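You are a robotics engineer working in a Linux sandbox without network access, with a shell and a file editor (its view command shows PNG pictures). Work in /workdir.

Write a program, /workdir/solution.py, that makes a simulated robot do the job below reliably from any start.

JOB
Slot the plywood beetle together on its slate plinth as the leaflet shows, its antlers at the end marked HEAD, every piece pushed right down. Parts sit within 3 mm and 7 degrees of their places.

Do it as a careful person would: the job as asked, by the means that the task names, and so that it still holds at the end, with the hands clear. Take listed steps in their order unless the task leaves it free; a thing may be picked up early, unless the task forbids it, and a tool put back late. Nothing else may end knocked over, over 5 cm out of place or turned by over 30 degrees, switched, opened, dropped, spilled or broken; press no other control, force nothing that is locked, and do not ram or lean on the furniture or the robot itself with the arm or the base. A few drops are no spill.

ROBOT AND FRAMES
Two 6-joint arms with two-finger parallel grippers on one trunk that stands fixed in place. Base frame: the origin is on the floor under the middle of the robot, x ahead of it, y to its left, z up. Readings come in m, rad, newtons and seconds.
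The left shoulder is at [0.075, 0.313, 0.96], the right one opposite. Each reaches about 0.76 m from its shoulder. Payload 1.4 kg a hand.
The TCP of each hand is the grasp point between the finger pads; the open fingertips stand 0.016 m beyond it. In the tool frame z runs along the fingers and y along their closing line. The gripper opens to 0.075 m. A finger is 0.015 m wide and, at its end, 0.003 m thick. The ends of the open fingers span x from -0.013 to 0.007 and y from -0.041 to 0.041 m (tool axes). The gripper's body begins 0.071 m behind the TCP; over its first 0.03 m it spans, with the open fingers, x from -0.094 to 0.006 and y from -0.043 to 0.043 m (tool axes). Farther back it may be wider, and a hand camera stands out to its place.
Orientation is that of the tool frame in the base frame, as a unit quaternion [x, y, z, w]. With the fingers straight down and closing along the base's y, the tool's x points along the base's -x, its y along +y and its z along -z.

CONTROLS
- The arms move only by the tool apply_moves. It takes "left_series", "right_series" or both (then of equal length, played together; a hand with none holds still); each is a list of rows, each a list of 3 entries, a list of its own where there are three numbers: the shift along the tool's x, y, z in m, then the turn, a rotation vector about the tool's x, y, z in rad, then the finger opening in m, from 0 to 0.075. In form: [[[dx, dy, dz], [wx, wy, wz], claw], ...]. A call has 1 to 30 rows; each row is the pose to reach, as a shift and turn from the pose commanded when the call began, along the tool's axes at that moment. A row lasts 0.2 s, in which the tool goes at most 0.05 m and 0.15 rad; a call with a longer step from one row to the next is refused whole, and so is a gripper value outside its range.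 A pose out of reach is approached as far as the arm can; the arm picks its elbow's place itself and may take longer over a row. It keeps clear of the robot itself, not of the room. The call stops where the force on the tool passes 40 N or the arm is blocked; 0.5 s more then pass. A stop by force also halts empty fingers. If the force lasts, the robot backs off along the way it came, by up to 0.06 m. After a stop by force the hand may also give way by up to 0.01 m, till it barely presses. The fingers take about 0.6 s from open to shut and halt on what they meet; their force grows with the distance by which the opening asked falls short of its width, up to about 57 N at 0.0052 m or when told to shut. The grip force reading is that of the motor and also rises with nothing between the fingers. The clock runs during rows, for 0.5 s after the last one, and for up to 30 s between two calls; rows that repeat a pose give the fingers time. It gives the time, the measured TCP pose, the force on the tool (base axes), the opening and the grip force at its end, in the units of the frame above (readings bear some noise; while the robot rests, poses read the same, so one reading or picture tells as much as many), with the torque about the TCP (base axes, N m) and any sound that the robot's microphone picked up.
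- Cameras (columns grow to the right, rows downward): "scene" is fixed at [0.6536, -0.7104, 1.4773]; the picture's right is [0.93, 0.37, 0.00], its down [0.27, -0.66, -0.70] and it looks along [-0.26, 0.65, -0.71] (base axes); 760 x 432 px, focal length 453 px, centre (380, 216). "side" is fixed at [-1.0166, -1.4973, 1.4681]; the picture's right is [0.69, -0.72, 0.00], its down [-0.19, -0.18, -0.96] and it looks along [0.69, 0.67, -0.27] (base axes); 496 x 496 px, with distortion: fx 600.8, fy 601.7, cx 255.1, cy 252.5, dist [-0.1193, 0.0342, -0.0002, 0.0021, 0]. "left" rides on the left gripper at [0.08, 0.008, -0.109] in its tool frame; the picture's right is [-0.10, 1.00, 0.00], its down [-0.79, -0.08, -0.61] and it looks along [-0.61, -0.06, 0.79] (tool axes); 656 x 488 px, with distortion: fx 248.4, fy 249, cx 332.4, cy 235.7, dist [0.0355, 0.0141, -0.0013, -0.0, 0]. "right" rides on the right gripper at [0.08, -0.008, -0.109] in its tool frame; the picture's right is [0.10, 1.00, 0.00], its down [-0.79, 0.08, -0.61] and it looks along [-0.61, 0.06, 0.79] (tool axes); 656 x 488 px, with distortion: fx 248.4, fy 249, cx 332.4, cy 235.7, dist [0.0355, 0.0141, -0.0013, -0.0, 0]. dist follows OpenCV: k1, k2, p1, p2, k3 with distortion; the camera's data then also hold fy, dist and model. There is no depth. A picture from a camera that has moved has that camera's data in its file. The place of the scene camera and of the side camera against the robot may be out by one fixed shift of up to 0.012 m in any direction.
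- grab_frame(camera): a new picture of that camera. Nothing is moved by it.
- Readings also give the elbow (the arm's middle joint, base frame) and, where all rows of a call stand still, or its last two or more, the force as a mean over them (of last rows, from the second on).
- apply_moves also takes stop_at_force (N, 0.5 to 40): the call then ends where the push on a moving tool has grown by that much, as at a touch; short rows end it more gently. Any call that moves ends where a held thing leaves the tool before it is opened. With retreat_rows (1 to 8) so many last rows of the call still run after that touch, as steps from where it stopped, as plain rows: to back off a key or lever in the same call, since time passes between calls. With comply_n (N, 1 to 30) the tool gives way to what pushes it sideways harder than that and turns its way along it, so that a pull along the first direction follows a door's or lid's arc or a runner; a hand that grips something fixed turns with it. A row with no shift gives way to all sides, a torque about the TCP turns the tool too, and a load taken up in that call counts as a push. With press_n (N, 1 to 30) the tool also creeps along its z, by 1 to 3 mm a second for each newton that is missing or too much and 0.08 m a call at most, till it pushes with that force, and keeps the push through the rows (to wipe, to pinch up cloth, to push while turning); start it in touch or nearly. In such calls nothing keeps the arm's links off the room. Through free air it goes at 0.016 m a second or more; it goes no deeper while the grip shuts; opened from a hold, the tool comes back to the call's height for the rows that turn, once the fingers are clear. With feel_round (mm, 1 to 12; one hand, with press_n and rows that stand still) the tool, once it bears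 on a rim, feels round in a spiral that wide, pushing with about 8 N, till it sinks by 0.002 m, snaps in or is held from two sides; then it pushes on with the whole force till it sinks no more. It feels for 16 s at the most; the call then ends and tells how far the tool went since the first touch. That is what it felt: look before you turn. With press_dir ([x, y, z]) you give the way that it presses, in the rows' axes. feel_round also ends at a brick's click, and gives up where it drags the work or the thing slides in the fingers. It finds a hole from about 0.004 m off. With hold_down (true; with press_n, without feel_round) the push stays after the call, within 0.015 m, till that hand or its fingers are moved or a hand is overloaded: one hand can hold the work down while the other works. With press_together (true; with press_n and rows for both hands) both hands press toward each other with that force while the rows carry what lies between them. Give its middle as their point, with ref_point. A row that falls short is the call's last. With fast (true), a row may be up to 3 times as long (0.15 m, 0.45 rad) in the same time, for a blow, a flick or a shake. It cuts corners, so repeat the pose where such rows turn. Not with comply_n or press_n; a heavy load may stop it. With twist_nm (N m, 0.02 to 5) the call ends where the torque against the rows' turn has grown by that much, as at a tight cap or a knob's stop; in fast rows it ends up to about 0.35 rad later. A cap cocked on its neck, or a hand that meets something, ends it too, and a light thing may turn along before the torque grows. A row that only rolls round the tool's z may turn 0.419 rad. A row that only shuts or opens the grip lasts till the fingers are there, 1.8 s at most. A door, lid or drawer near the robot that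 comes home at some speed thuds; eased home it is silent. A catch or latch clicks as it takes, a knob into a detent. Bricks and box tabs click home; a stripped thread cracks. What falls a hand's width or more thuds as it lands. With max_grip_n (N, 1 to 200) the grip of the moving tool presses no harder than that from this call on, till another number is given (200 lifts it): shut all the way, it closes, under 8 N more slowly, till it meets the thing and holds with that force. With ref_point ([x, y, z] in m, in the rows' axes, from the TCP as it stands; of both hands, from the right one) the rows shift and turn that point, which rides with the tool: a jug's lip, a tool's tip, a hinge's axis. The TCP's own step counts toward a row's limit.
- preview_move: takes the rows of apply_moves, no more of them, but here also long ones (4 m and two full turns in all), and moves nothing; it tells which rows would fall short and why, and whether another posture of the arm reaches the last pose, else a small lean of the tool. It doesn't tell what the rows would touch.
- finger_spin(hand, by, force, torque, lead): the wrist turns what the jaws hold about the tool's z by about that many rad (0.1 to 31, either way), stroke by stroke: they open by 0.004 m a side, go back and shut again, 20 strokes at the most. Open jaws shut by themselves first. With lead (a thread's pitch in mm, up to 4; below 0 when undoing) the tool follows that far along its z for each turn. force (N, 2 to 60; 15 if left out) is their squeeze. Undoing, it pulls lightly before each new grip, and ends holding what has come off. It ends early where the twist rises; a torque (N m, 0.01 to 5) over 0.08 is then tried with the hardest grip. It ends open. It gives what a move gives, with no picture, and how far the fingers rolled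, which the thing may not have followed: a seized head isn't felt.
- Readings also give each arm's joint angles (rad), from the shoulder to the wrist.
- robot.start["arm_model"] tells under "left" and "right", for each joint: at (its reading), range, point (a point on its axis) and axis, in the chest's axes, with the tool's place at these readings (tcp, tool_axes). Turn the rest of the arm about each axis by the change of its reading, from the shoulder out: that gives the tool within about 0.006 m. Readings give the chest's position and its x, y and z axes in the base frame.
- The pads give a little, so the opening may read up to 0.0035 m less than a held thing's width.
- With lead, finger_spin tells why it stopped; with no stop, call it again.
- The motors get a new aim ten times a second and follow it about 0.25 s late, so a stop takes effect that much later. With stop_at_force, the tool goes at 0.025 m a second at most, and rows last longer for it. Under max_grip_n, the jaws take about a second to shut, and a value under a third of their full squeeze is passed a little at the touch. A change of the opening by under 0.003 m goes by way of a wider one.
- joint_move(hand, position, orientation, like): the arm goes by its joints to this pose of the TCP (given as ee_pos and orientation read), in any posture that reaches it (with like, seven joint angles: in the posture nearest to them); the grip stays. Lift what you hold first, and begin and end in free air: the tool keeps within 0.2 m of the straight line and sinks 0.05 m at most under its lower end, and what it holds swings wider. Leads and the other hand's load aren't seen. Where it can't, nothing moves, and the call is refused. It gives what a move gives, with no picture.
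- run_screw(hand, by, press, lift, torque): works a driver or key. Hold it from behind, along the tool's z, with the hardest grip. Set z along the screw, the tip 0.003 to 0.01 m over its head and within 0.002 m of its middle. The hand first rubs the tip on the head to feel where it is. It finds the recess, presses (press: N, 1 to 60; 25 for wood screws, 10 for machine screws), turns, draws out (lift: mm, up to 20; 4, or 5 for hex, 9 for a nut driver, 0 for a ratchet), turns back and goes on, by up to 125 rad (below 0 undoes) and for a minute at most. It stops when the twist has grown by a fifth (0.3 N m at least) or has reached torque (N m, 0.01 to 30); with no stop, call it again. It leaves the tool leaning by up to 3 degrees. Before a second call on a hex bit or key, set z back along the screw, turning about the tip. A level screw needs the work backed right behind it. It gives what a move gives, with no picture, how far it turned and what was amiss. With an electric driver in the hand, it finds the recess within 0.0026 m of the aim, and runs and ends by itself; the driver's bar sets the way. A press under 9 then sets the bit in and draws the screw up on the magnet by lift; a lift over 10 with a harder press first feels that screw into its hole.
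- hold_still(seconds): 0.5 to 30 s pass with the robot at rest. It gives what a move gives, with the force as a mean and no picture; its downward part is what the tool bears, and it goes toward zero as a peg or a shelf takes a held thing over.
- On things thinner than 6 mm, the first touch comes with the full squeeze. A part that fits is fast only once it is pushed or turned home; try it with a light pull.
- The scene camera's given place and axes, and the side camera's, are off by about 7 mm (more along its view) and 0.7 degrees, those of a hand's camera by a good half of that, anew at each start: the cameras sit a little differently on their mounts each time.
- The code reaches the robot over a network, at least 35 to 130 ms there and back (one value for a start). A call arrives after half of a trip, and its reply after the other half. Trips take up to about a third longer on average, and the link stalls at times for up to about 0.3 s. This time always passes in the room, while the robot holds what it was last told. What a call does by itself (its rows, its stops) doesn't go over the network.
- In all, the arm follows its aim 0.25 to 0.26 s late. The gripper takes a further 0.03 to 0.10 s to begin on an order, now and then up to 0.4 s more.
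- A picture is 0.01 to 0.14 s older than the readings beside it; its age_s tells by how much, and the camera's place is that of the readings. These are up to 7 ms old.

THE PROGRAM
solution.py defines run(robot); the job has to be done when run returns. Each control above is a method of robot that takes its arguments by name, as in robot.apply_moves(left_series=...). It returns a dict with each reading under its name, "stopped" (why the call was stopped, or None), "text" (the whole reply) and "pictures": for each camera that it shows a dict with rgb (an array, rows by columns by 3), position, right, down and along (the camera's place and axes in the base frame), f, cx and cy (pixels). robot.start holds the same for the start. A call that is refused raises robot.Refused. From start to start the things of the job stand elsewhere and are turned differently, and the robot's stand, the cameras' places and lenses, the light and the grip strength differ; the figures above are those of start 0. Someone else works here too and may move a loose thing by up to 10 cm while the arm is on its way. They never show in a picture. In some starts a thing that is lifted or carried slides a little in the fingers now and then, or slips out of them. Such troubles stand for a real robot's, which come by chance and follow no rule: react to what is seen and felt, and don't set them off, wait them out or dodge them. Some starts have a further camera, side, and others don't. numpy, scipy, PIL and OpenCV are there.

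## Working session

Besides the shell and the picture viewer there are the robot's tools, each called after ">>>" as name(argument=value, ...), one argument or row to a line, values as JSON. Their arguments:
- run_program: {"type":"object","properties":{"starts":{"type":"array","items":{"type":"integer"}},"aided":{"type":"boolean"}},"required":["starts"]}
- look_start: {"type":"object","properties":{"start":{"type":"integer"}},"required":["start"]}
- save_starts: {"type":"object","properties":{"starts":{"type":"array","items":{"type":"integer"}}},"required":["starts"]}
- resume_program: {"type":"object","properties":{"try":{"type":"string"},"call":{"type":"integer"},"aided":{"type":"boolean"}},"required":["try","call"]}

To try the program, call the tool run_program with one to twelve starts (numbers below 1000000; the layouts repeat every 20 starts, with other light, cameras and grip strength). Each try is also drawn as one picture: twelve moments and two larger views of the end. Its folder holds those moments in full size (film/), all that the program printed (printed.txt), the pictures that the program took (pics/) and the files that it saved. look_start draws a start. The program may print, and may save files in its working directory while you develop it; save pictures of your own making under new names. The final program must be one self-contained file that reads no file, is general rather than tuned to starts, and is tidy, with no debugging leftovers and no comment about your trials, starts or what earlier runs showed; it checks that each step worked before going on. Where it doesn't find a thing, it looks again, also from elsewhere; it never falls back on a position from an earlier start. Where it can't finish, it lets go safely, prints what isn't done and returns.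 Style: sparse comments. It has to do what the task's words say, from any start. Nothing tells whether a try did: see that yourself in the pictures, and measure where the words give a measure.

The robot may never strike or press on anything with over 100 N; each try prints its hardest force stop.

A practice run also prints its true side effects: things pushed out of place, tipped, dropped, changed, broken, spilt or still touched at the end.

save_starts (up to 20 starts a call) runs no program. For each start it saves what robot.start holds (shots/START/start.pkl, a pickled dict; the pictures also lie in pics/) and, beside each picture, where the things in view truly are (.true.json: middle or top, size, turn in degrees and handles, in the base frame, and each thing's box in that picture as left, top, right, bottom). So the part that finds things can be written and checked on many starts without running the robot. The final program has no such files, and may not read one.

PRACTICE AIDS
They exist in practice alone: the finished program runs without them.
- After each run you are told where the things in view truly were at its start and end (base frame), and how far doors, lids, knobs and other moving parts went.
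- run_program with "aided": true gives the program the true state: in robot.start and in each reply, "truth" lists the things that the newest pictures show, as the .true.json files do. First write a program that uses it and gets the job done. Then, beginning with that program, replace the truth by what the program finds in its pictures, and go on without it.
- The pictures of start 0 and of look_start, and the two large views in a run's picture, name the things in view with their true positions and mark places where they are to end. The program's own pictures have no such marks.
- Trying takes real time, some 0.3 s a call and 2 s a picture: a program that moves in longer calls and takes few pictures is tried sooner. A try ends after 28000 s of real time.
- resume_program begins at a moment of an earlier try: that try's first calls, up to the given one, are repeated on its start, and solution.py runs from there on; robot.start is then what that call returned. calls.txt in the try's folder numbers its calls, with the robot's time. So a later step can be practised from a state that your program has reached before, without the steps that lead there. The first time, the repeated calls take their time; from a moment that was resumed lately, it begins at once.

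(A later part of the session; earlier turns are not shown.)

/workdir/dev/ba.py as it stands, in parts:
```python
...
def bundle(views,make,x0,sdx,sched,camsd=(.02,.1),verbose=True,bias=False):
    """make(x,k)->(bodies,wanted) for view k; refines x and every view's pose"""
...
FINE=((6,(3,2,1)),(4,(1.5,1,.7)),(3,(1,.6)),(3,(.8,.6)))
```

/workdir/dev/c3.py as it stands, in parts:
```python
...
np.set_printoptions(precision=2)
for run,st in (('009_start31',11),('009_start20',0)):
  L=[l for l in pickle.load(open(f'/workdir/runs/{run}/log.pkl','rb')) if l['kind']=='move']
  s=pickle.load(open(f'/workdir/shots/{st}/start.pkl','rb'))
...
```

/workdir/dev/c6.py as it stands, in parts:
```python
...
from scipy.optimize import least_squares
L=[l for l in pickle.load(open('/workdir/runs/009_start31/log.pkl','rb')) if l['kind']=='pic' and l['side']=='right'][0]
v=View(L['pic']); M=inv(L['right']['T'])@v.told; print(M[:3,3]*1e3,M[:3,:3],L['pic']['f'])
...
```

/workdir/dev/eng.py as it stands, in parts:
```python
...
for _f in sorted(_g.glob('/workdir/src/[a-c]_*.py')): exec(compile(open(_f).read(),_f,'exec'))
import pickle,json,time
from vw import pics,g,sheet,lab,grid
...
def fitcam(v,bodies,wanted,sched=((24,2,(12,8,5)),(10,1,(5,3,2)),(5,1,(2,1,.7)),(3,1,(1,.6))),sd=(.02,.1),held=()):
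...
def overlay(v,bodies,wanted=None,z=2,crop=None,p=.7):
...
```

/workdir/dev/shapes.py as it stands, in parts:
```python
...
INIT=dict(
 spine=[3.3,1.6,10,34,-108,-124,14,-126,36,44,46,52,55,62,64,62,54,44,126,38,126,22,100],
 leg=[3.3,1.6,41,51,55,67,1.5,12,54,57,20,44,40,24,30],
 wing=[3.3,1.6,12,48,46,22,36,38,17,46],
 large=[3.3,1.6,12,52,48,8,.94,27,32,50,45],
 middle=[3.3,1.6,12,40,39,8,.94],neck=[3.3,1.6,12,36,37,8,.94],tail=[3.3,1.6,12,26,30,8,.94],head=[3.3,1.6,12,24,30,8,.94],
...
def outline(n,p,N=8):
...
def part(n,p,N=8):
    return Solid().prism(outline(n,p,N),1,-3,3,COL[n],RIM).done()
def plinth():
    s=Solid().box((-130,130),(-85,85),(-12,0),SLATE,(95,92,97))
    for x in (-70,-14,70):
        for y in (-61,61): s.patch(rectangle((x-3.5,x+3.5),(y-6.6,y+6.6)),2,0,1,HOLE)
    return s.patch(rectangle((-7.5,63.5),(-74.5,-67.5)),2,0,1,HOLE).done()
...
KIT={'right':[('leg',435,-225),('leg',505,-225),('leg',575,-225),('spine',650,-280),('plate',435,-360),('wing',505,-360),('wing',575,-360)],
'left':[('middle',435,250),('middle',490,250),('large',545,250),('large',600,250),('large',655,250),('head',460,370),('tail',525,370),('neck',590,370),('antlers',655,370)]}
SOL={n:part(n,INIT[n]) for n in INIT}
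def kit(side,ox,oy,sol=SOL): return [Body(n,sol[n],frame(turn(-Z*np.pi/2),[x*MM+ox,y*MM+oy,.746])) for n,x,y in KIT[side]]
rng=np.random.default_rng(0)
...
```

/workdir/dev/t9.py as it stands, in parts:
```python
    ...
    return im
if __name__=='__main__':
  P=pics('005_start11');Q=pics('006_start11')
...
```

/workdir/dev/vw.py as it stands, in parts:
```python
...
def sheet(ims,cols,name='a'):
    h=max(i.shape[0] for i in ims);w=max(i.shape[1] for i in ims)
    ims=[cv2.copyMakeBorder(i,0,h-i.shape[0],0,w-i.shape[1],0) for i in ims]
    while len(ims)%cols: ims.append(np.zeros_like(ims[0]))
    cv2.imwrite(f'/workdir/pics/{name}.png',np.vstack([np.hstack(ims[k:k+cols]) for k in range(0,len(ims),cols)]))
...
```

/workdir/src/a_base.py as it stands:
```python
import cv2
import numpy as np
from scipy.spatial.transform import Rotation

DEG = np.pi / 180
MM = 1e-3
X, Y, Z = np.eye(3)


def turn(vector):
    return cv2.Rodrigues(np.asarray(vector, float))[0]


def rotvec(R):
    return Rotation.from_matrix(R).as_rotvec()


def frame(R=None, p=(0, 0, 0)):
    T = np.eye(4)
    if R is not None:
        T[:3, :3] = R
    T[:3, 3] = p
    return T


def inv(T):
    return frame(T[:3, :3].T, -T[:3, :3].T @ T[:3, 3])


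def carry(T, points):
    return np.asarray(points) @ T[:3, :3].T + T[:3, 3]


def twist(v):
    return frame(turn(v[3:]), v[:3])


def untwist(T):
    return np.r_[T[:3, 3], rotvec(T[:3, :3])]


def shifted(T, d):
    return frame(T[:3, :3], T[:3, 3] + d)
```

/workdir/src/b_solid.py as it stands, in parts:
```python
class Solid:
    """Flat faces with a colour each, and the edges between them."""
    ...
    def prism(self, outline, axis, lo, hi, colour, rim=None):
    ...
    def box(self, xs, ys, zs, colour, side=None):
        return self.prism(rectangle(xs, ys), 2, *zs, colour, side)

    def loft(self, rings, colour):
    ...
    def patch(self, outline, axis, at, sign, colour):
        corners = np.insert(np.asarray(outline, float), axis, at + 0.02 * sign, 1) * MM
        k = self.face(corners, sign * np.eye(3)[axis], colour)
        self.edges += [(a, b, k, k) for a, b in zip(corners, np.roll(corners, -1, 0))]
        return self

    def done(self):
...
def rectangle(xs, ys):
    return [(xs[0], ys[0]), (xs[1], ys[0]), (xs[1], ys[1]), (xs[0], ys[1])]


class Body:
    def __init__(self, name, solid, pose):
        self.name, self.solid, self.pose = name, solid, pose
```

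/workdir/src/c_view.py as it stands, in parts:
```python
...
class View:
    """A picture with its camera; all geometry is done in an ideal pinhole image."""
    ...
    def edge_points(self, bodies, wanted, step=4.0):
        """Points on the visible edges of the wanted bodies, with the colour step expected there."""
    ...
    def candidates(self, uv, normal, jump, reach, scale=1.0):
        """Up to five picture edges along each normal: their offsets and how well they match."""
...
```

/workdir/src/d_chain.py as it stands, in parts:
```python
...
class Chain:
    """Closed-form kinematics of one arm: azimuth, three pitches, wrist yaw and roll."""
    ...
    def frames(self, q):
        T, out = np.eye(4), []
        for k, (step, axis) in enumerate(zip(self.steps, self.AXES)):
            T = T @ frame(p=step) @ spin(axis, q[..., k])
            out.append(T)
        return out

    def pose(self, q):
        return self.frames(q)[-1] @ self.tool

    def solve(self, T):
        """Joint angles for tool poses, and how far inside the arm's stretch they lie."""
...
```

View /workdir/pics/a.png

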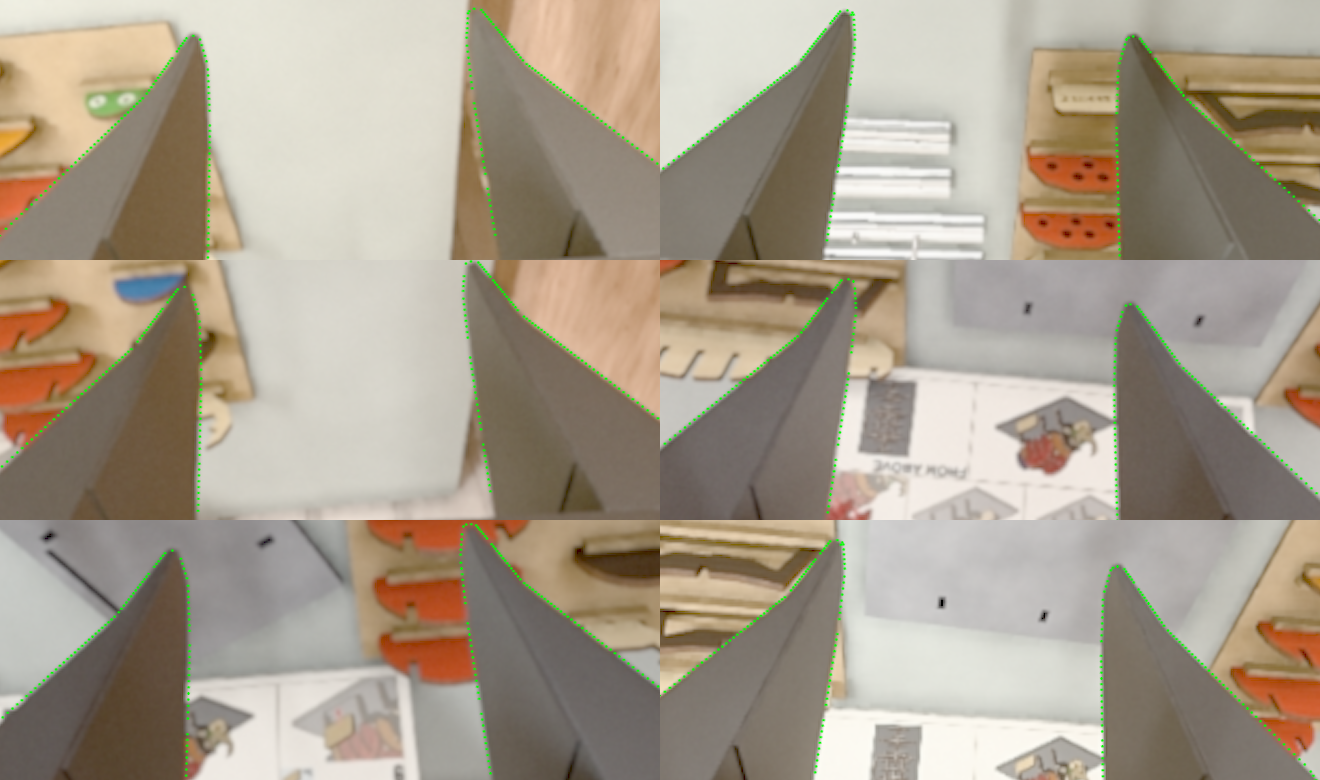

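```bash
cd /workdir; cat > dev/c8.py <<'EOF'
from shapes import *
DARK=(55,50,48)
def finger(s,pad=0):
    rings=[[(a+pad,-s*0,z),(a+pad,s*(t+pad),z),(b-pad,s*(t+pad),z),(b-pad,0,z)] for z,t,a,b in((16+pad,3.1,5.9,-4.4),(4,4,7.4,-15.7),(-16,5.4,10,-28.7),(-58,16.6,15.4,-54.9),(-70,16,17,-69))]
    return Solid().loft(rings,DARK).done()
def hand(v,T,w): return [Body('f',finger(s,2),T@frame(p=[0,s*w/2,0])) for s in(-1,1)]+[Body('b',Solid().box((-94,22),(-70,70),(-160,-62),DARK).done(),T)]
RL=dict(leg=140,spine=200,plate=75,wing=80,middle=80,large=80,head=50,tail=50,neck=50,antlers=50)
names=list(RL)
x0=np.r_[3.5,9.5,10,[RL[n] for n in names],411,679,-410,-150,411,679,186,420]
def racks(x,ox,oy):
    B=[]
    for side,b in (('right',x[13:17]),('left',x[17:21])):
        s=Solid().box(b[:2],b[2:],(740,746),MDF,(150,115,70))
        for n,px,py in KIT[side]:
            l=x[3+names.index(n)]/2
            for sg in(-1,1): s.box((px+sg*x[0],px+sg*x[1]),(py-l,py+l),(746,746+x[2]),(205,170,115),(165,130,80))
        B.append(Body('rack',s.done(),frame(p=[ox,oy,0])))
    return B
if __name__=='__main__':
  out={}
  for run,ox,oy,pl in (('009_start31',-.1,0,(.419,.044,26)),('009_start20',0,0,(.522,.025,-163))):
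    L=[l for l in pickle.load(open(f'/workdir/runs/{run}/log.pkl','rb')) if l['kind']=='pic']
    W=racks(x0,ox,oy)+kit('left',ox,oy)+kit('right',ox,oy)+[Body('plinth',plinth(),frame(turn(Z*pl[2]*DEG),[pl[0],pl[1],.752]))]
    prev={}
    for i,l in enumerate(L):
        k=l['side'];v=View(l['pic']);T=l[k]['T'];M=inv(T)@v.told
        H=hand(v,T,.075); held=[(b,inv(v.told)@b.pose) for b in H]
        best=None
        for t in range(14):
            v.pose=v.told@prev.get(k,np.eye(4))@twist(np.r_[rng.normal(0,.004,3),rng.normal(0,1.5*DEG,3)]*(t>0))
            try: r=fitcam(v,W+H+[table],W,sched=((20,2,(10,6,4)),(8,1,(3,2,1)),(4,1,(1,.7))),sd=(.01,.05),held=held)
            except Exception as e: continue
            if best is None or r[0]**.5*r[1]>best[0]: best=(r[0]**.5*r[1],v.pose,r)
            if t>=3 and best[2][1]>.5: break
        out[run,i]=best[1:]
        if best[2][1]>.42: prev[k]=inv(v.told)@best[1]
        print('%d:%d/%.2f'%(i,best[2][0],best[2][1]),end=' ',flush=True)
  pickle.dump(out,open('survey.pkl','wb'))
EOF
cd dev; time python3 c8.py
```

```text
0:1012/0.57 1:1345/0.52 2:1067/0.53 3:856/0.56 4:698/0.56 5:1500/0.55 6:893/0.53 7:1073/0.50 8:2074/0.49 9:525/0.47 10:1794/0.54 11:757/0.54 12:572/0.55 13:507/0.50 14:1099/0.56 15:1086/0.54 16:1110/0.60 17:1361/0.56 18:1236/0.57 19:1132/0.55 20:1488/0.53 21:1687/0.54 22:1026/0.59 23:1045/0.54 24:1169/0.57 25:934/0.59 26:1300/0.53 27:1243/0.58 28:794/0.53 29:1917/0.56 30:956/0.49 31:1150/0.55 32:799/0.53 33:1065/0.52 34:1167/0.54 35:1747/0.57 36:946/0.51 37:1445/0.52 38:794/0.54 39:1488/0.54 40:1302/0.50 41:1378/0.54 42:1591/0.53 43:2096/0.58 44:809/0.53 45:906/0.51 46:1660/0.59 47:1381/0.54 48:1578/0.49 49:1911/0.54 50:1266/0.56 51:1878/0.55 52:905/0.54 53:812/0.54 54:1012/0.50 55:1172/0.55 56:990/0.54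 57:1027/0.51 58:1870/0.59 59:1278/0.57 60:673/0.56 61:1834/0.54 62:1873/0.55 63:1879/0.52 64:1536/0.55 65:977/0.54 66:1332/0.51 67:2170/0.57 0:1235/0.54 1:1251/0.57 2:692/0.59 3:685/0.55 4:638/0.58 5:1297/0.57 6:828/0.55 7:726/0.57 8:1849/0.52 9:566/0.54 10:1778/0.56 11:615/0.54 12:661/0.60 13:384/0.59 14:842/0.59 15:984/0.59 16:972/0.61 17:1247/0.59 18:1043/0.59 19:1035/0.58 20:1735/0.54 21:1608/0.57 22:892/0.59 23:833/0.56 24:1094/0.55 25:685/0.61 26:910/0.59 27:901/0.55 28:720/0.59 29:1538/0.59 30:984/0.58 31:556/0.62 32:808/0.55 33:833/0.56 34:971/0.57 35:1227/0.54 36:1151/0.50 37:707/0.50 38:1566/0.60 39:1531/0.54 40:1401/0.50 41:1388/0.51 42:1900/0.56 43:1403/0.58 44:1102/0.53 45:721/0.47 46:1271/0.58 47:1730/0.56 48:1972/0.53 49:1445/0.52 50:1205/0.59 51:1355/0.56 52:700/0.60 53:777/0.55 54:834/0.55 55:1571/0.59 56:1379/0.57 57:971/0.50 58:2298/0.58 59:1436/0.57 60:754/0.56 61:2237/0.54 62:1457/0.56 63:1399/0.55 64:1796/0.56 65:1305/0.51 66:1616/0.52 67:1800/0.56 
real	1m18.429s
user	1m18.018s
sys	0m0.456s
```

```bash
cd /workdir; cat > dev/c9.py <<'EOF'
from c8 import *
exec(open('/workdir/src/d_chain.py').read())
S=pickle.load(open('survey.pkl','rb'))
res={}
for run,ox,oy,pl in (('009_start31',-.1,0,(.419,.044,26)),('009_start20',0,0,(.522,.025,-163))):
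    L=[l for l in pickle.load(open(f'/workdir/runs/{run}/log.pkl','rb')) if l['kind']=='pic']
    K=kit('left',ox,oy)+kit('right',ox,oy);PS=plinth()
    V=[]
    for i,l in enumerate(L):
        v=View(l['pic']);v.pose=S[run,i][0];v.grp=i;V.append(v)
        v.H=hand(v,v.pose@inv(v.told)@l[l['side']]['T'],.075)
    cache={}
    def make(x,i):
        key=x.tobytes()
        if key not in cache: cache[key]=racks(x,ox,oy)+K+[Body('plinth',PS,frame(turn(Z*(pl[2]+x[23]/10)*DEG),[pl[0]+x[21]*MM,pl[1]+x[22]*MM,.752]))]
        W=cache[key];return W+V[i].H+[table],W
    x,sd=bundle(V,make,np.r_[x0,0,0,0],np.r_[1,1,1,[5]*10,[2]*8,1,1,5],((10,(5,3,2)),)+FINE)
    print(x);print(sd)
    res[run]=[v.pose for v in V]
    if run=='009_start31': sheet([overlay(V[i],*make(x,i),z=2,crop=(60,0,560,220)) for i in (2,58,45)],1)
pickle.dump(res,open('survey2.pkl','wb'))
EOF
cd dev; time python3 c9.py
```

```text
reach 10 [1249.9     0.64    1.01] bias 0.0
reach 6 [1283.75    0.59    0.45] bias 0.0
reach 4 [1278.5     0.57    0.31] bias 0.0
reach 3 [1276.04    0.56    0.27] bias 0.0
reach 3 [1276.07    0.56    0.27] bias 0.0
[   3.99    9.65   10.49  144.81  199.29   74.69   89.51   79.81   79.83   55.91   56.06   55.78   55.83  410.16  679.84 -409.75 -148.14  410.16  679.62  185.14  419.45    0.39    0.21    0.89]
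[0.01 0.   0.01 0.04 0.15 0.11 0.09 0.05 0.05 0.09 0.1  0.12 0.1  0.01 0.04 0.02 0.02 0.02 0.03 0.01 0.03 0.01 0.01 0.05]
reach 10 [1171.71    0.66    0.94] bias 0.0
reach 6 [1190.76    0.61    0.45] bias 0.0
reach 4 [1195.16    0.59    0.33] bias 0.0
reach 3 [1193.51    0.58    0.29] bias 0.0
reach 3 [1192.51    0.58    0.29] bias 0.0
[   3.92    9.68   10.49  144.83  200.01   74.68   89.51   79.87   79.85   55.78   55.91   55.72   55.9   409.94  679.79 -409.85 -148.06  410.06  679.57  185.1   419.58   -0.03    0.28    0.51]
[0.01 0.01 0.01 0.04 0.21 0.1  0.08 0.05 0.05 0.09 0.09 0.14 0.21 0.01 0.07 0.03 0.02 0.01 0.07 0.01 0.04 0.01 0.01 0.06]
real	0m44.934s
user	0m49.839s
sys	0m0.727s
```

View /workdir/pics/a.png

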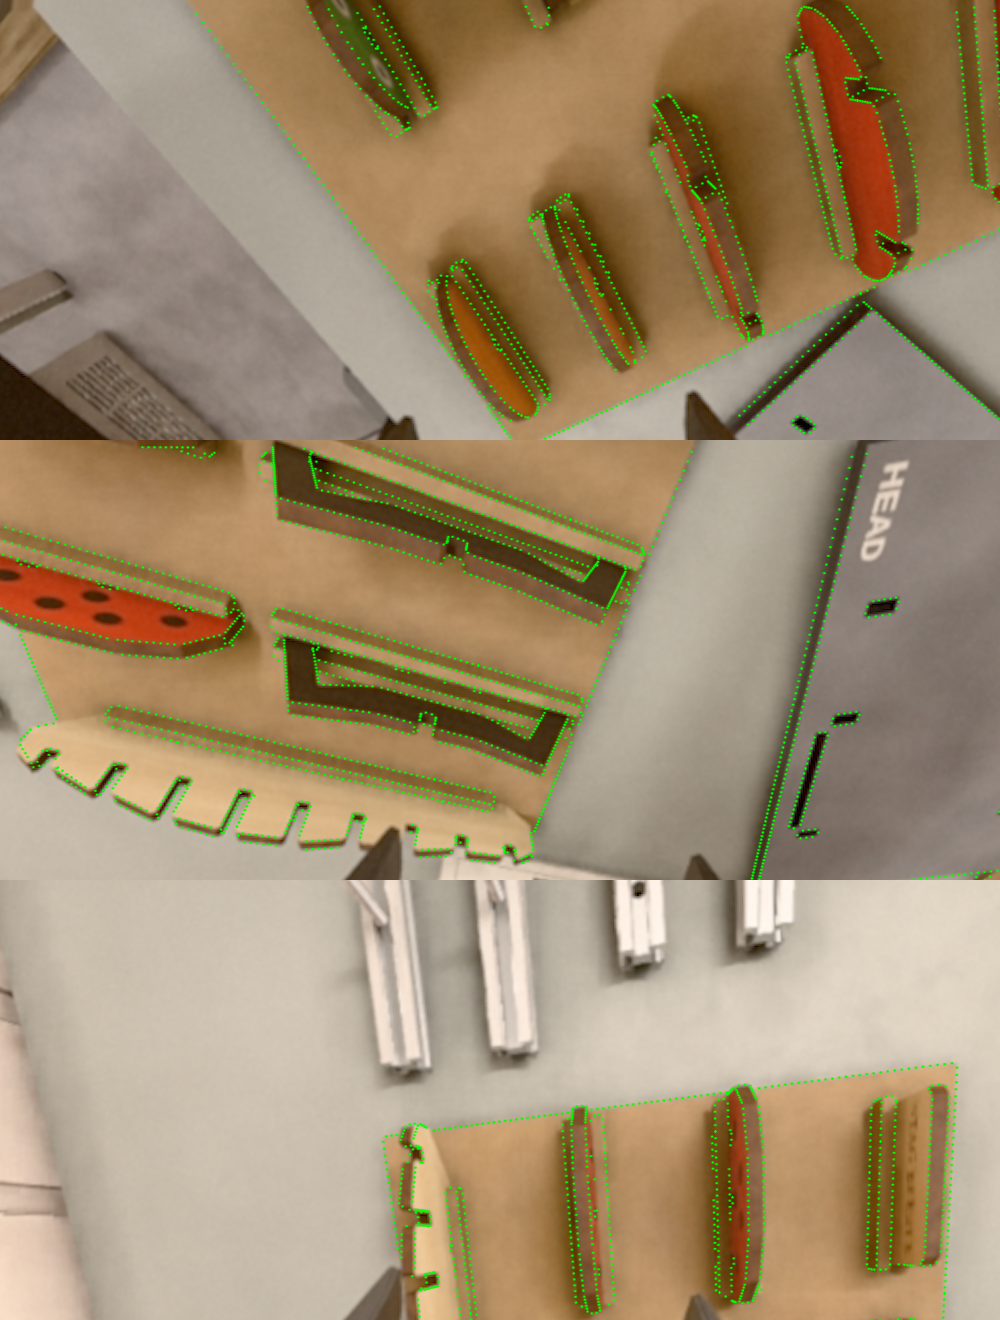

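```bash
cd /workdir; cat > dev/c10.py <<'EOF'
from eng import *
exec(open('/workdir/src/d_chain.py').read())
from scipy.optimize import least_squares
R=pickle.load(open('survey2.pkl','rb'))
def load(c,q):
    F=c.frames(q); tip=F[5]@frame(p=[.08,0,0])
    pts=[(F[1]@frame(p=[.13,0,0]))[:3,3],(F[2]@frame(p=[.12,0,0]))[:3,3],F[4][:3,3],tip[:3,3]]
    m=[1.4,1.,.8,.8];first=[1,2,3,5]
    return np.array([sum(mm*np.cross(p-F[j][:3,3],-9.81*Z)@F[j][:3,c.AXES[j]] for p,mm,f in zip(pts,m,first) if f>=j) for j in range(6)])
for run,st in (('009_start31',11),('009_start20',0)):
    L=[l for l in pickle.load(open(f'/workdir/runs/{run}/log.pkl','rb')) if l['kind']=='pic']
    s=pickle.load(open(f'/workdir/shots/{st}/start.pkl','rb'))
    for k in ('left','right'):
        c=Chain(s,k);D=[(l,T) for l,T in zip(L,R[run]) if l['side']==k]
        told=[View(l['pic']).told for l,T in D]
        Ms=np.array([untwist(inv(inv(D[0][0][k]['T'])@told[0])@inv(l[k]['T'])@t) for (l,T),t in zip(D,told)])
        M=inv(D[0][0][k]['T'])@told[0]@twist(Ms.mean(0))
        Q=np.array([c.solve(t@inv(M))[0] for t in told]);lag=np.array([l[k]['c'] for l,T in D])-Q
        tau=np.array([load(c,q) for q in Q])
        true=[T for l,T in D]
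        def fit(name,B,sd,extra=False):
            n=B.shape[2]
            def res(x):
                r=[]
                for i in range(len(Q)):
                    T=c.pose(Q[i]+B[i]@x[6:6+n])@M@twist(x[:6])
                    if extra: T=twist(x[6+n:])@T
                    e=untwist(inv(T@inv(M))@true[i]@inv(M)); r.append(np.r_[T[:3,:3]@M[:3,:3].T@e[:3],T[:3,:3]@M[:3,:3].T@e[3:]])
                return np.array(r)
            S=np.r_[[.004]*3,[.008]*3,sd,([.003]*3+[.01]*3)*extra]
            o=least_squares(lambda x:np.r_[(res(x)/np.r_[[.0005]*3,[.002]*3]).ravel(),x/S],np.zeros(len(S)))
            print('  ',name,'rms',res(o.x).std(0)*1e3,'\n        x',np.round(o.x*1e3,1));return res(o.x)
        print(run,k,'mount noise',Ms.std(0)*1e3,'tau',tau.mean(0))
        I=np.tile(np.eye(6),(len(Q),1,1));dg=lambda a:I*a[:,None,:]
        fit('off',I,[.04]*6)
        fit('off+flex',np.concatenate([I,dg(tau)],2),[.04]*6+[.01]*6)
        fit('off+flex+lag',np.concatenate([I,dg(tau),dg(np.tanh(lag/.003))],2),[.04]*6+[.01]*12)
        fit('off+flex+lag+gain+base',np.concatenate([I,dg(tau),dg(np.tanh(lag/.003)),dg(Q-Q.mean(0))],2),[.04]*6+[.01]*18,True)
EOF
cd dev; time python3 c10.py
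```

```text
009_start31 left mount noise [0.34 0.5  0.54 1.   0.87 0.89] tau [ 0.    8.55  5.03  0.1  -0.02  0.  ]
   off rms [0.91 1.21 1.42 4.09 2.68 3.27] 
        x [ -1.1   3.6  -5.2   2.   -1.4   1.9  -0.3 -21.6  37.6 -48.9 -17.4  45.7]
   off+flex rms [0.73 1.23 0.66 3.33 2.88 3.08] 
        x [ -1.1   1.6  -2.9  -0.2  -2.3   1.2  -0.6 -46.5  35.5 -38.7 -15.7  45.4  -0.    2.4  -0.9  11.7  17.3   0. ]
   off+flex+lag rms [0.68 1.18 0.65 3.35 2.71 1.82] 
        x [ -1.2   1.8  -3.5   0.1  -2.3   1.3  -0.5 -44.5  43.4 -40.  -16.   45.5   0.    2.3  -2.4  10.6  13.7   0.   -1.9  -0.9  -0.7  -1.2  -0.9  -1.7]
   off+flex+lag+gain+base rms [0.33 0.33 0.2  0.94 1.42 0.94] 
        x [ -0.4   1.7  -3.5   0.6  -4.7  -0.8  16.    0.6  -6.8 -27.1 -20.6  51.8  -0.    1.1   0.2   8.7   4.5   0.   -3.1  -0.5  -0.2  -0.8  -1.2  -1.3  -1.2  -4.1  -1.   -0.   -4.9   0.1   3.4   1.1  -2.5
   0.6 -14.4  -9.3]
009_start31 right mount noise [0.46 0.3  0.38 1.06 0.72 0.86] tau [0.   9.45 5.22 0.23 0.02 0.  ]
   off rms [1.79 2.05 2.77 5.32 3.16 3.06] 
        x [  0.8  -1.3   3.9  -7.4  -3.7  -0.4  13.9 -41.1  58.3 -65.5 -24.   57.4]
   off+flex rms [1.46 2.1  1.08 4.4  4.9  3.2 ] 
        x [  0.6  -4.4   7.4  -9.9  -2.7   0.5  15.3 -89.   94.1 -54.  -26.1  58.6  -0.    4.2  -8.2  17.7  29.2   0. ]
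   off+flex+lag rms [1.43 2.05 1.06 4.44 4.71 2.36] 
        x [  0.7  -4.4   7.3  -9.9  -2.5   0.6  14.9 -88.3  90.7 -54.  -26.2  58.8   0.    4.1  -7.6  17.3  28.3  -0.   -2.    0.1  -0.6  -0.9  -0.7  -1.4]
   off+flex+lag+gain+base rms [0.31 0.44 0.24 1.02 1.37 1.27] 
        x [  0.3  -0.    5.5  -5.6  -0.6   1.9  -0.2  -2.1   4.3 -47.6 -19.4  52.3  -0.    1.6  -1.5   9.9   4.4   0.   -2.7  -0.3  -0.4  -0.7  -0.9  -0.6  -2.2  -4.4   0.8   1.8  -6.9  -0.5   2.7  -2.4  -2.
   0.7 -18.2   7.1]
009_start20 left mount noise [0.48 0.53 0.5  1.12 1.05 0.91] tau [ 0.    8.56  5.03  0.1  -0.02 -0.  ]
   off rms [0.84 1.08 0.59 2.74 3.43 2.53] 
        x [  3.7   5.5   5.2  -3.    3.5   1.7  10.3   1.6   5.7  -5.8 -19.6  23.2]
   off+flex rms [0.57 1.03 0.49 1.91 2.1  2.35] 
        x [  3.4   4.2   7.1  -5.1   2.1   0.8  10.7  -4.9 -20.5   2.1 -17.8  23.4   0.    0.5   4.1   7.6  12.6   0. ]
   off+flex+lag rms [0.52 0.75 0.44 1.91 1.55 1.57] 
        x [  3.3   4.5   6.7  -4.9   2.2   1.   12.7  -5.4 -13.    0.2 -18.1  23.8  -0.    0.6   2.8   7.6   9.3  -0.   -3.5  -1.2  -0.3  -0.2  -0.8  -0.6]
   off+flex+lag+gain+base rms [0.37 0.57 0.36 0.84 1.41 1.54] 
        x [  3.1   5.1   6.4  -5.2   2.7   1.3  19.5   0.   -0.4  -1.4 -20.3  19.3  -0.    0.2   1.4   6.8   2.8  -0.   -2.9  -1.1  -0.5  -0.5  -0.9  -0.5  -1.7   1.8  -1.7  -2.6  -5.4   0.3   4.4   2.1  -0.9
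  -0.2  -6.3 -11.7]
009_start20 right mount noise [0.4  0.32 0.43 0.98 1.02 0.8 ] tau [0.   9.45 5.22 0.23 0.02 0.  ]
   off rms [1.24 1.08 0.95 5.28 4.51 3.27] 
        x [ -5.2  -0.5  -6.1  -4.8  -1.4   4.7  -5.2  -7.7  23.2 -21.3  -0.5  46.3]
   off+flex rms [0.98 1.14 0.71 4.15 2.78 3.38] 
        x [ -5.1  -2.8  -3.5  -7.4  -0.3   5.4  -4.8 -23.9  16.9 -12.3  -2.1  46.6  -0.    1.3  -0.2  14.8  20.    0. ]
   off+flex+lag rms [0.82 0.73 0.7  4.1  2.56 2.29] 
        x [ -5.   -2.7  -3.6  -7.4  -0.1   5.5  -6.  -25.7  15.4 -12.3  -2.   46.4  -0.    1.5   0.1  13.7  19.5  -0.   -3.2  -0.8  -0.6  -1.1  -0.8  -1.2]
   off+flex+lag+gain+base rms [0.34 0.47 0.26 1.18 1.49 1.48] 
        x [ -4.6  -1.8  -3.9  -5.1  -0.7   5.1 -23.1   0.8  15.2 -14.2   5.1  52.9  -0.    0.9  -1.   14.7   4.7   0.   -3.   -0.8  -0.8  -0.7  -0.9  -0.7  -2.1  -0.5   2.1   5.5  -6.8  -0.4   8.7  -6.2  -1.3
  -0.9 -16.6  22.9]
real	0m17.337s
user	0m17.020s
sys	0m0.449s
```

```bash
cd /workdir; cat > dev/c11.py <<'EOF'
from c8 import *
import shapes
R=pickle.load(open('survey2.pkl','rb'))
xr=np.r_[3.8,9.7,10.4,145,200,75,90,80,80,56,56,56,56,410,680,-410,-148,410,680,185,420]
V=[];G={}
for run,ox,oy,pl in (('009_start31',-.1,0,(.4194,.0442,26.09)),('009_start20',0,0,(.522,.0253,-162.95))):
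    L=[l for l in pickle.load(open(f'/workdir/runs/{run}/log.pkl','rb')) if l['kind']=='pic']
    for i,l in enumerate(L):
        v=View(l['pic']);v.pose=R[run][i];v.side=l['side'];v.off=(ox,oy)
        v.H=hand(v,v.pose@inv(v.told)@l[l['side']]['T'],.075);V.append(v)
    G[ox,oy]=racks(xr,ox,oy)+[Body('plinth',plinth(),frame(turn(Z*pl[2]*DEG),[pl[0],pl[1],.752]))]
for side,ns in (('right',['spine','leg','wing','plate']),('left',['antlers','large','head'])):
    U=[v for v in V if v.side==side]
    for i,v in enumerate(U): v.grp=i
    cut=np.cumsum([0]+[len(INIT[n]) for n in ns]);cache={}
    def make(x,i):
        key=(x.tobytes(),U[i].off)
        if key not in cache:
            sol=dict(SOL,**{n:part(n,x[a:b]) for n,a,b in zip(ns,cut,cut[1:])});cache[key]=G[U[i].off]+kit(side,*U[i].off,sol)
        W=cache[key];return W+U[i].H+[table],W
    x0=np.concatenate([INIT[n] for n in ns]).astype(float)
    x,sd=bundle(U,make,x0,np.where(x0<1.,.01,.5)*np.where(abs(x0)>15,3,1),FINE,verbose=False)
    for n,a,b in zip(ns,cut,cut[1:]): print(n,'\n',x0[a:b],'\n',x[a:b].round(1),'\n',sd[a:b])
EOF
cd dev; time python3 c11.py
```

```text
spine 
 [   3.3    1.6   10.    34.  -108.  -124.    14.  -126.    36.    44.    46.    52.    55.    62.    64.    62.    55.    44.   126.    34.   126.    22.   104. ] 
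 [   3.3    1.7   10.    34.1 -108.  -124.    13.9 -126.    36.1   44.    46.1   52.    55.1   62.1   64.1   62.2   55.2   46.3  124.1   40.   125.8   22.2  104.1] 
 [0.01 0.03 0.5  0.03 0.03 0.03 0.46 0.03 0.11 0.05 0.05 0.04 0.04 0.05 0.07 0.07 0.06 0.07 0.08 0.18 0.08 0.38 1.12]
leg 
 [ 3.3  1.6 40.  50.  55.  67.   1.6 12.  54.  57.  22.  46.  40.  24.  30. ] 
 [ 3.2  1.5 39.6 49.8 54.9 67.3  1.4 11.7 54.1 56.8 22.1 45.9 40.5 24.1 29.5] 
 [0.01 0.04 0.05 0.02 0.03 0.03 0.16 0.11 0.01 0.02 0.12 0.02 0.04 0.1  0.02]
wing 
 [ 3.3  1.6 12.  48.  47.  22.  36.  38.  16.  46. ] 
 [ 3.3  1.6  8.1 48.4 46.9 22.4 36.  38.2 16.3 46.1] 
 [0.5  0.5  0.16 0.04 0.03 0.08 0.09 0.08 0.14 0.03]
plate 
 [35.  38.   4.   1.6] 
 [35.1 38.2  4.   1.4] 
 [0.03 0.03 0.08 0.46]
antlers 
 [ 3.3  1.6 12.  16.  20.  16.  33.  28.  37.  46.  29.  62.  17.  69.  26.  52.  18.  49.  25.  42.  21.  34.  12.  36. ] 
 [ 3.4  1.6 12.3 17.  19.6 15.7 33.1 28.3 37.1 46.  29.1 62.3 16.8 69.4 25.8 52.3 17.8 49.2 25.1 42.2 20.5 34.1 12.4 36.4] 
 [0.27 0.5  0.21 0.6  0.24 0.29 0.16 0.36 0.07 0.17 0.13 0.15 0.09 0.11 0.09 0.14 0.07 0.11 0.11 0.14 0.1  0.11 0.4  0.05]
large 
 [ 3.3   1.6  12.   52.   48.    8.    0.94 27.   32.   51.3  45.8 ] 
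 [ 3.3  1.5  9.1 52.1 48.7  7.4  0.9 27.  32.1 51.2 45.8] 
 [0.01 0.04 0.07 0.02 0.06 0.06 0.   0.01 0.03 0.05 0.04]
head 
 [ 3.3   1.6  12.   24.   30.    8.    0.88] 
 [ 3.   1.6  8.7 24.3 30.9  7.5  0.9] 
 [0.47 0.5  0.19 0.04 0.18 0.16 0.01]
real	0m44.588s
user	0m49.542s
sys	0m1.338s
```

```bash
cd /workdir; python3 - <<'EOF'
s=open('src/b_solid.py').read()
s=s[:s.index('\n\nclass Body')]
open('src/b_solid.py','w').write(s)
s=open('dev/eng.py').read()
s=s.replace("import pickle,json,time","""class Body:
    def __init__(self, name, solid, pose):
        self.name, self.solid, self.pose = name, solid, pose
import pickle,json,time""")
open('dev/eng.py','w').write(s)
s=open('src/a_base.py').read()
s+='''

def adjoint(T):
    A = np.zeros((6, 6))
    A[:3, :3] = A[3:, 3:] = T[:3, :3]
    x, y, z = T[:3, 3]
    A[:3, 3:] = np.array([[0, -z, y], [z, 0, -x], [-y, x, 0]]) @ T[:3, :3]
    return A


def spread(mm, degrees):
    return np.r_[np.broadcast_to(mm, 3) * MM, np.broadcast_to(degrees, 3) * DEG]
'''
open('src/a_base.py','w').write(s)
EOF
cat > src/e_kit.py <<'EOF'
# The kit, in mm. A piece's frame: x along it, y through the sheet, z up from its lower edge.
SLOT, CHAMFER, HALF = 3.3, 1.6, 3
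BENCH_HEIGHT = 0.74
PLINTH_TOP, HOLE_DEPTH, BOARD_TOP = 12, 9, 6
LEG_STATIONS = (-70, -14, 70)
BENCH, BURNT, BIRCH, GRIPPER = (165, 170, 160), (95, 62, 40), (225, 195, 140), (55, 50, 48)


def slot(x, mouth, floor):
    lip = mouth + np.sign(floor - mouth) * CHAMFER
    half = [(SLOT, floor), (SLOT, lip), (SLOT + CHAMFER, mouth)]
    return [(x - u, z) for u, z in half[::-1]] + [(x + u, z) for u, z in half]


def mirrored(half):
    return half + [(-x, z) for x, z in half[::-1] if x]


def dome(a, b, notch=()):
    arc = [(a * np.cos(t), 8 + b * np.sin(t)) for t in np.arange(8) * np.pi / 16]
    if notch:
        arc = [p for p in arc if p[0] > notch[0][0] + 1] + notch + [p for p in arc if p[0] < notch[-1][0] - 1]
    return mirrored(slot(0, 0, 12)[3:] + [(a - 3, 0)] + arc + [(0, 8 + b)])


def spine_outline():
    mouths = (44, 46, 52, 55, 62, 64, 62, 55, 46)
    below = [p for x in LEG_STATIONS for p in slot(x, 0, 10)]
    above = [p for i, mouth in enumerate(mouths) for p in slot(28 * i - 112, mouth, 34)]
    return [(-108, 0)] + below + [(104, 0), (126, 22), (124, 40)] + above[::-1] + [(-126, 36), (-124, 14)]


class Kind:
    def __init__(self, outline, colour, spots=(), symmetric=True):
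        self.outline, self.symmetric = np.array(outline, float), symmetric
        self.height = self.outline[:, 1].max()
        solid = Solid().prism(outline, 1, -HALF, HALF, colour, BURNT)
        ring = np.exp(0.2j * np.pi * np.arange(10))
        for x, z, radius, tint in spots:
            for sign in (-1, 1):
                solid.patch(np.c_[x + radius * ring.real, z + radius * ring.imag], 1, sign * HALF, sign, tint)
        self.solid = solid.done()


KINDS = {
    "leg arch": Kind(mirrored([(24, 30), (46, 40), (55, 12), (55, 1.6), (56.6, 0), (65.4, 0), (67, 1.6), (67, 12),
                               (54, 57), (22, 50)] + slot(0, 50, 40)[:2:-1]), (62, 44, 32)),
    "spine": Kind(spine_outline(), BIRCH, symmetric=False),
    "large rib": Kind(dome(52, 48, slot(27, 45.8, 32)[:2:-1] + slot(27, 51.3, 32)[2::-1]), (200, 60, 35)),
    "middle rib": Kind(dome(40, 39), (225, 135, 35)),
    "neck shield": Kind(dome(36, 37), (58, 48, 40)),
    "tail rib": Kind(dome(26, 30), (60, 105, 185)),
    "antlers": Kind(mirrored(slot(0, 0, 12)[3:] + [(16, 0), (20, 16), (33, 28), (37, 46), (29, 62), (17, 69), (26, 52),
                                                   (18, 49), (25, 42), (21, 34), (12, 36)]), BIRCH),
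    "head piece": Kind(dome(24, 30), (85, 140, 60), [(x, 24, 5.5, (225, 220, 205)) for x in (-11, 11)]),
    "wing case": Kind(mirrored(slot(0, 0, 12)[3:] + slot(28, 0, 12) + [(48, 0), (47, 22), (36, 38), (16, 46)]),
                      (200, 55, 30), [(x, z, 4.7, (45, 25, 20)) for x, z in mirrored([(29, 23), (9.6, 34), (0, 21)])]),
    "name plate": Kind(mirrored([(33.4, 0), (35, 1.6), (35, 34), (31, 38)]), BIRCH),
}

# Each rack: the size of its board, and per groove the piece, its middle and the length of the rails.
RACKS = [
    ((270, 262), [("leg arch", x, 54, 145) for x in (-110, -40, 30)] + [("spine", 105, -1, 200)]
     + [("name plate", -110, -81, 75)] + [("wing case", x, -81, 90) for x in (-40, 30)]),
    ((270, 235), [("middle rib", x, -52.5, 80) for x in (-110, -55)] + [("large rib", x, -52.5, 80) for x in (0, 55, 110)]
     + [(name, x, 67.5, 56) for name, x in (("head piece", -85), ("tail rib", -20), ("neck shield", 45), ("antlers", 110))]),
]


def seat(x, y, z, across):
    return frame(turn(Z * np.pi / 2 * across), np.array([x, y, PLINTH_TOP - HOLE_DEPTH + z]) * MM)


# The leaflet's steps: every piece with its seat on the plinth, whose HEAD end is at -x.
STEPS = [
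    [("leg arch", seat(x, 0, 0, True)) for x in LEG_STATIONS],
    [("spine", seat(0, 0, 30, False))],
    [("large rib", seat(x, 0, 52, True)) for x in (0, 28, 56)],
    [("middle rib", seat(x, 0, 52, True)) for x in (-28, 84)],
    [("neck shield", seat(-56, 0, 52, True)), ("tail rib", seat(112, 0, 52, True))],
    [("antlers", seat(-112, 0, 52, True)), ("head piece", seat(-84, 0, 52, True))],
    [("wing case", seat(28, y, 72, False)) for y in (-27, 27)],
    [("name plate", seat(28, -71, 0, False))],
]
PLINTH_SIZE = (260, 170)


def centred(x, y, length, width):
    return (x - length / 2, x + length / 2), (y - width / 2, y + width / 2)


def plinth_solid():
    solid = Solid().box(*centred(0, 0, *PLINTH_SIZE), (0, PLINTH_TOP), (128, 125, 130), (95, 92, 97))
    for hole in [(x, y, 7, 13.2) for x in LEG_STATIONS for y in (-61, 61)] + [(28, -71, 71, 7)]:
        solid.patch(rectangle(*centred(*hole)), 2, PLINTH_TOP, 1, (15, 15, 18))
    return solid.done()


def rack_solid(size, grooves):
    solid = Solid().box(*centred(0, 0, *size), (0, BOARD_TOP), (190, 150, 95), (150, 115, 70))
    for _, x, y, length in grooves:
        for side in (-6.7, 6.7):
            solid.box(*centred(x + side, y, 6, length), (BOARD_TOP, BOARD_TOP + 10.3), (205, 170, 115), (165, 130, 80))
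    return solid.done()


# Sections of a finger along the tool's z: its thickness and its extent in x.
FINGER = np.array([(16, 3.1, 5.9, -4.4), (4, 4, 7.4, -15.7), (-16, 5.4, 10, -28.7), (-58, 16.6, 15.4, -54.9),
                   (-70, 16, 17, -69)])


def finger_solid(side, pad=0.0):
    rings = [[(a + pad, 0, z), (a + pad, side * (t + pad), z), (b - pad, side * (t + pad), z), (b - pad, 0, z)]
             for z, t, a, b in FINGER + np.outer(np.arange(len(FINGER)) == 0, (pad, 0, 0, 0))]
    return Solid().loft(rings, GRIPPER).done()
EOF
cat > src/f_belief.py <<'EOF'
class Node:
    """A frame that rides on another one; the belief holds how far it is off its nominal place."""

    def __init__(self, belief, parent, local, sd, solid=None, name=""):
        self.belief, self.solid, self.name = belief, solid, name
        self.at = belief.grow(np.ones(6))
        belief.nodes.append(self)
        self.put(parent, local, sd)

    def put(self, parent, local, sd, pose=None):
        self.parent, self.local = parent, local
        off = 0 if pose is None else untwist(inv(parent.pose @ local) @ pose)
        self.belief.reset(self.at, sd, off)

    def loosen(self, sd):
        self.belief.P[self.at, self.at] += np.diag(sd ** 2)

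    @property
    def off(self):
        return self.belief.x[self.at]

    @property
    def sd(self):
        return np.sqrt(np.diag(self.belief.P)[self.at])

    def support(self):
        return self.parent.pose @ self.local, self.parent.motion.copy()

    def refresh(self):
        nominal, self.motion = self.support()
        self.pose = nominal @ twist(self.off)
        self.motion[:, self.at] += adjoint(frame(nominal[:3, :3], self.pose[:3, 3]))


class Room:
    parent, pose = None, np.eye(4)

    def __init__(self, size):
        self.motion = np.zeros((6, size))


class Belief:
    """One Gaussian over the errors of the arms and of all poses, updated by matching edges."""

    SIZE = 260

    def __init__(self):
        self.x, self.P = np.zeros(self.SIZE), np.zeros((self.SIZE, self.SIZE))
        self.room, self.nodes, self.used = Room(self.SIZE), [], 0
        self.rng = np.random.default_rng(0)

    def grow(self, sd, mean=0):
        at = slice(self.used, self.used + len(sd))
        self.used = at.stop
        self.x[at], self.P[at, at] = mean, np.diag(np.square(sd))
        return at

    def reset(self, at, sd, mean=0):
        self.P[at], self.P[:, at] = 0, 0
        self.x[at], self.P[at, at] = mean, np.diag(sd ** 2)
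        self.refresh()

    def fade(self, at, keep, sd):
        self.x[at] *= keep
        self.P[at] *= keep
        self.P[:, at] *= keep
        self.P[at, at] += np.diag((1 - keep ** 2) * sd ** 2)

    def refresh(self, x=None):
        if x is not None:
            self.x = x.copy()
        done, todo = {self.room}, self.nodes
        while todo:
            for node in todo:
                if node.parent in done:
                    node.refresh()
                    done.add(node)
            todo = [node for node in todo if node not in done]

    def supposing(self, camera, body, pose):
        """The likeliest state in which the camera sees the body as if it stood at this pose."""
        A = adjoint(inv(body.pose)) @ (body.motion - camera.motion)
        S = A @ self.P @ A.T + np.diag(spread((1, 1, 30), (8, 8, 0.5)) ** 2)
        return self.x + self.P @ A.T @ np.linalg.solve(S, untwist(inv(body.pose) @ pose))

    def draw(self, scale=1.0):
        values, vectors = np.linalg.eigh(self.P)
        return self.x + scale * vectors @ (np.sqrt(values.clip(0)) * self.rng.normal(size=self.SIZE))

    def match(self, view, camera, bodies, wanted, start=None, blur=10.0):
        """Fit the state to one picture, without taking the result over."""
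        prior, result = self.x, Match(self.x, self.P)
        x = prior if start is None else start
        for _ in range(5):
            self.refresh(x)
            view.pose = camera.pose
            index, local, uv, normal, jump = view.edge_points(bodies, wanted)[:5]
            if len(index) < 12:
                break
            seen, first, group = np.unique(index, return_index=True, return_inverse=True)
            seen = [bodies[i] for i in seen]
            world = np.vstack([carry(b.pose, p) for b, p in zip(seen, np.split(local, first[1:]))])
            P = carry(inv(view.pose), world)
            g = view.f / P[:, 2:] * np.c_[normal, -(normal * P[:, :2]).sum(1) / P[:, 2]] @ view.pose[:3, :3].T
            rows = np.c_[g, np.cross(world, g)]
            outer = rows[:, :, None] * rows[:, None, :]
            A = np.vstack([b.motion - camera.motion for b in seen])
            PA = self.P @ A.T
            S = A @ PA + block_diag(*[adjoint(b.pose) * EDGE_BIAS ** 2 @ adjoint(b.pose).T for b in seen])
            own = np.array([S[k:k + 6, k:k + 6] for k in range(0, len(S), 6)])
            width = np.clip(1.3 * np.sqrt((outer * own[group]).sum((1, 2)) + 0.5), 0.7, blur)
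            blur = width.max()
            offset, quality = view.candidates(uv, normal, jump, 2 * blur + 2, 2.0 if blur > 5 else 1.0)
            y0, y = A @ (prior - x), np.zeros(len(S))
            for shrink in (1, 1, 0.8, 0.8, 0.65, 0.5, 0.5, 0.4, 0.4, 0.4):
                s = np.maximum(width * shrink, 0.65)
                miss = offset - (rows * y.reshape(-1, 6)[group]).sum(1)[:, None]
                w = quality * np.exp(-0.5 * (miss / s[:, None]) ** 2)
                w /= w.sum(1, keepdims=True) + 0.3
                trust = 1 / (0.25 + 1.0 * s * s)
                H = block_diag(*np.add.reduceat(outer * (trust * w.sum(1))[:, None, None], first))
                b = np.add.reduceat(rows * (trust * (w * offset).sum(1))[:, None], first).ravel()
                gain = np.eye(len(S)) + H @ S
                pull = np.linalg.solve(gain, b - H @ y0)
                y = y0 + S @ pull
            x = prior + PA @ pull
            if blur < 1.8:
                hits = np.add.reduceat(w.sum(1), first)
                result = Match(x, self.P - PA @ np.linalg.solve(gain, H) @ PA.T, pull @ S @ pull,
                               dict(zip(seen, zip(hits, np.bincount(group)))))
                break
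            blur = max(0.45 * blur, 1.5)
        self.refresh(prior)
        return result

    def accept(self, match):
        self.P = (match.P + match.P.T) / 2
        self.refresh(match.x)


class Match:
    def __init__(self, x, P, strain=0.0, edges=None):
        self.x, self.P, self.edges = x, P, edges or {}
        self.score = sum(hits - 0.28 * count for hits, count in self.edges.values()) - strain / 2

    def count(self, *bodies):
        return sum(self.edges.get(body, (0, 0))[1] for body in bodies)

    def share(self, *bodies):
        return sum(self.edges.get(body, (0, 0))[0] for body in bodies) / max(self.count(*bodies), 1)


EDGE_BIAS = spread(0.12, 0.08)
EOF
sed -i 's/^from scipy.spatial.transform import Rotation/from scipy.linalg import block_diag\nfrom scipy.spatial.transform import Rotation/' src/a_base.py; sed -i 's/for _f in sorted(_g.glob(.\/workdir\/src\/\[a-d\]_\*.py.))/for _f in sorted(_g.glob("\/workdir\/src\/[a-d]_*.py"))/' dev/mot2.py
```

```text
(no output)
```

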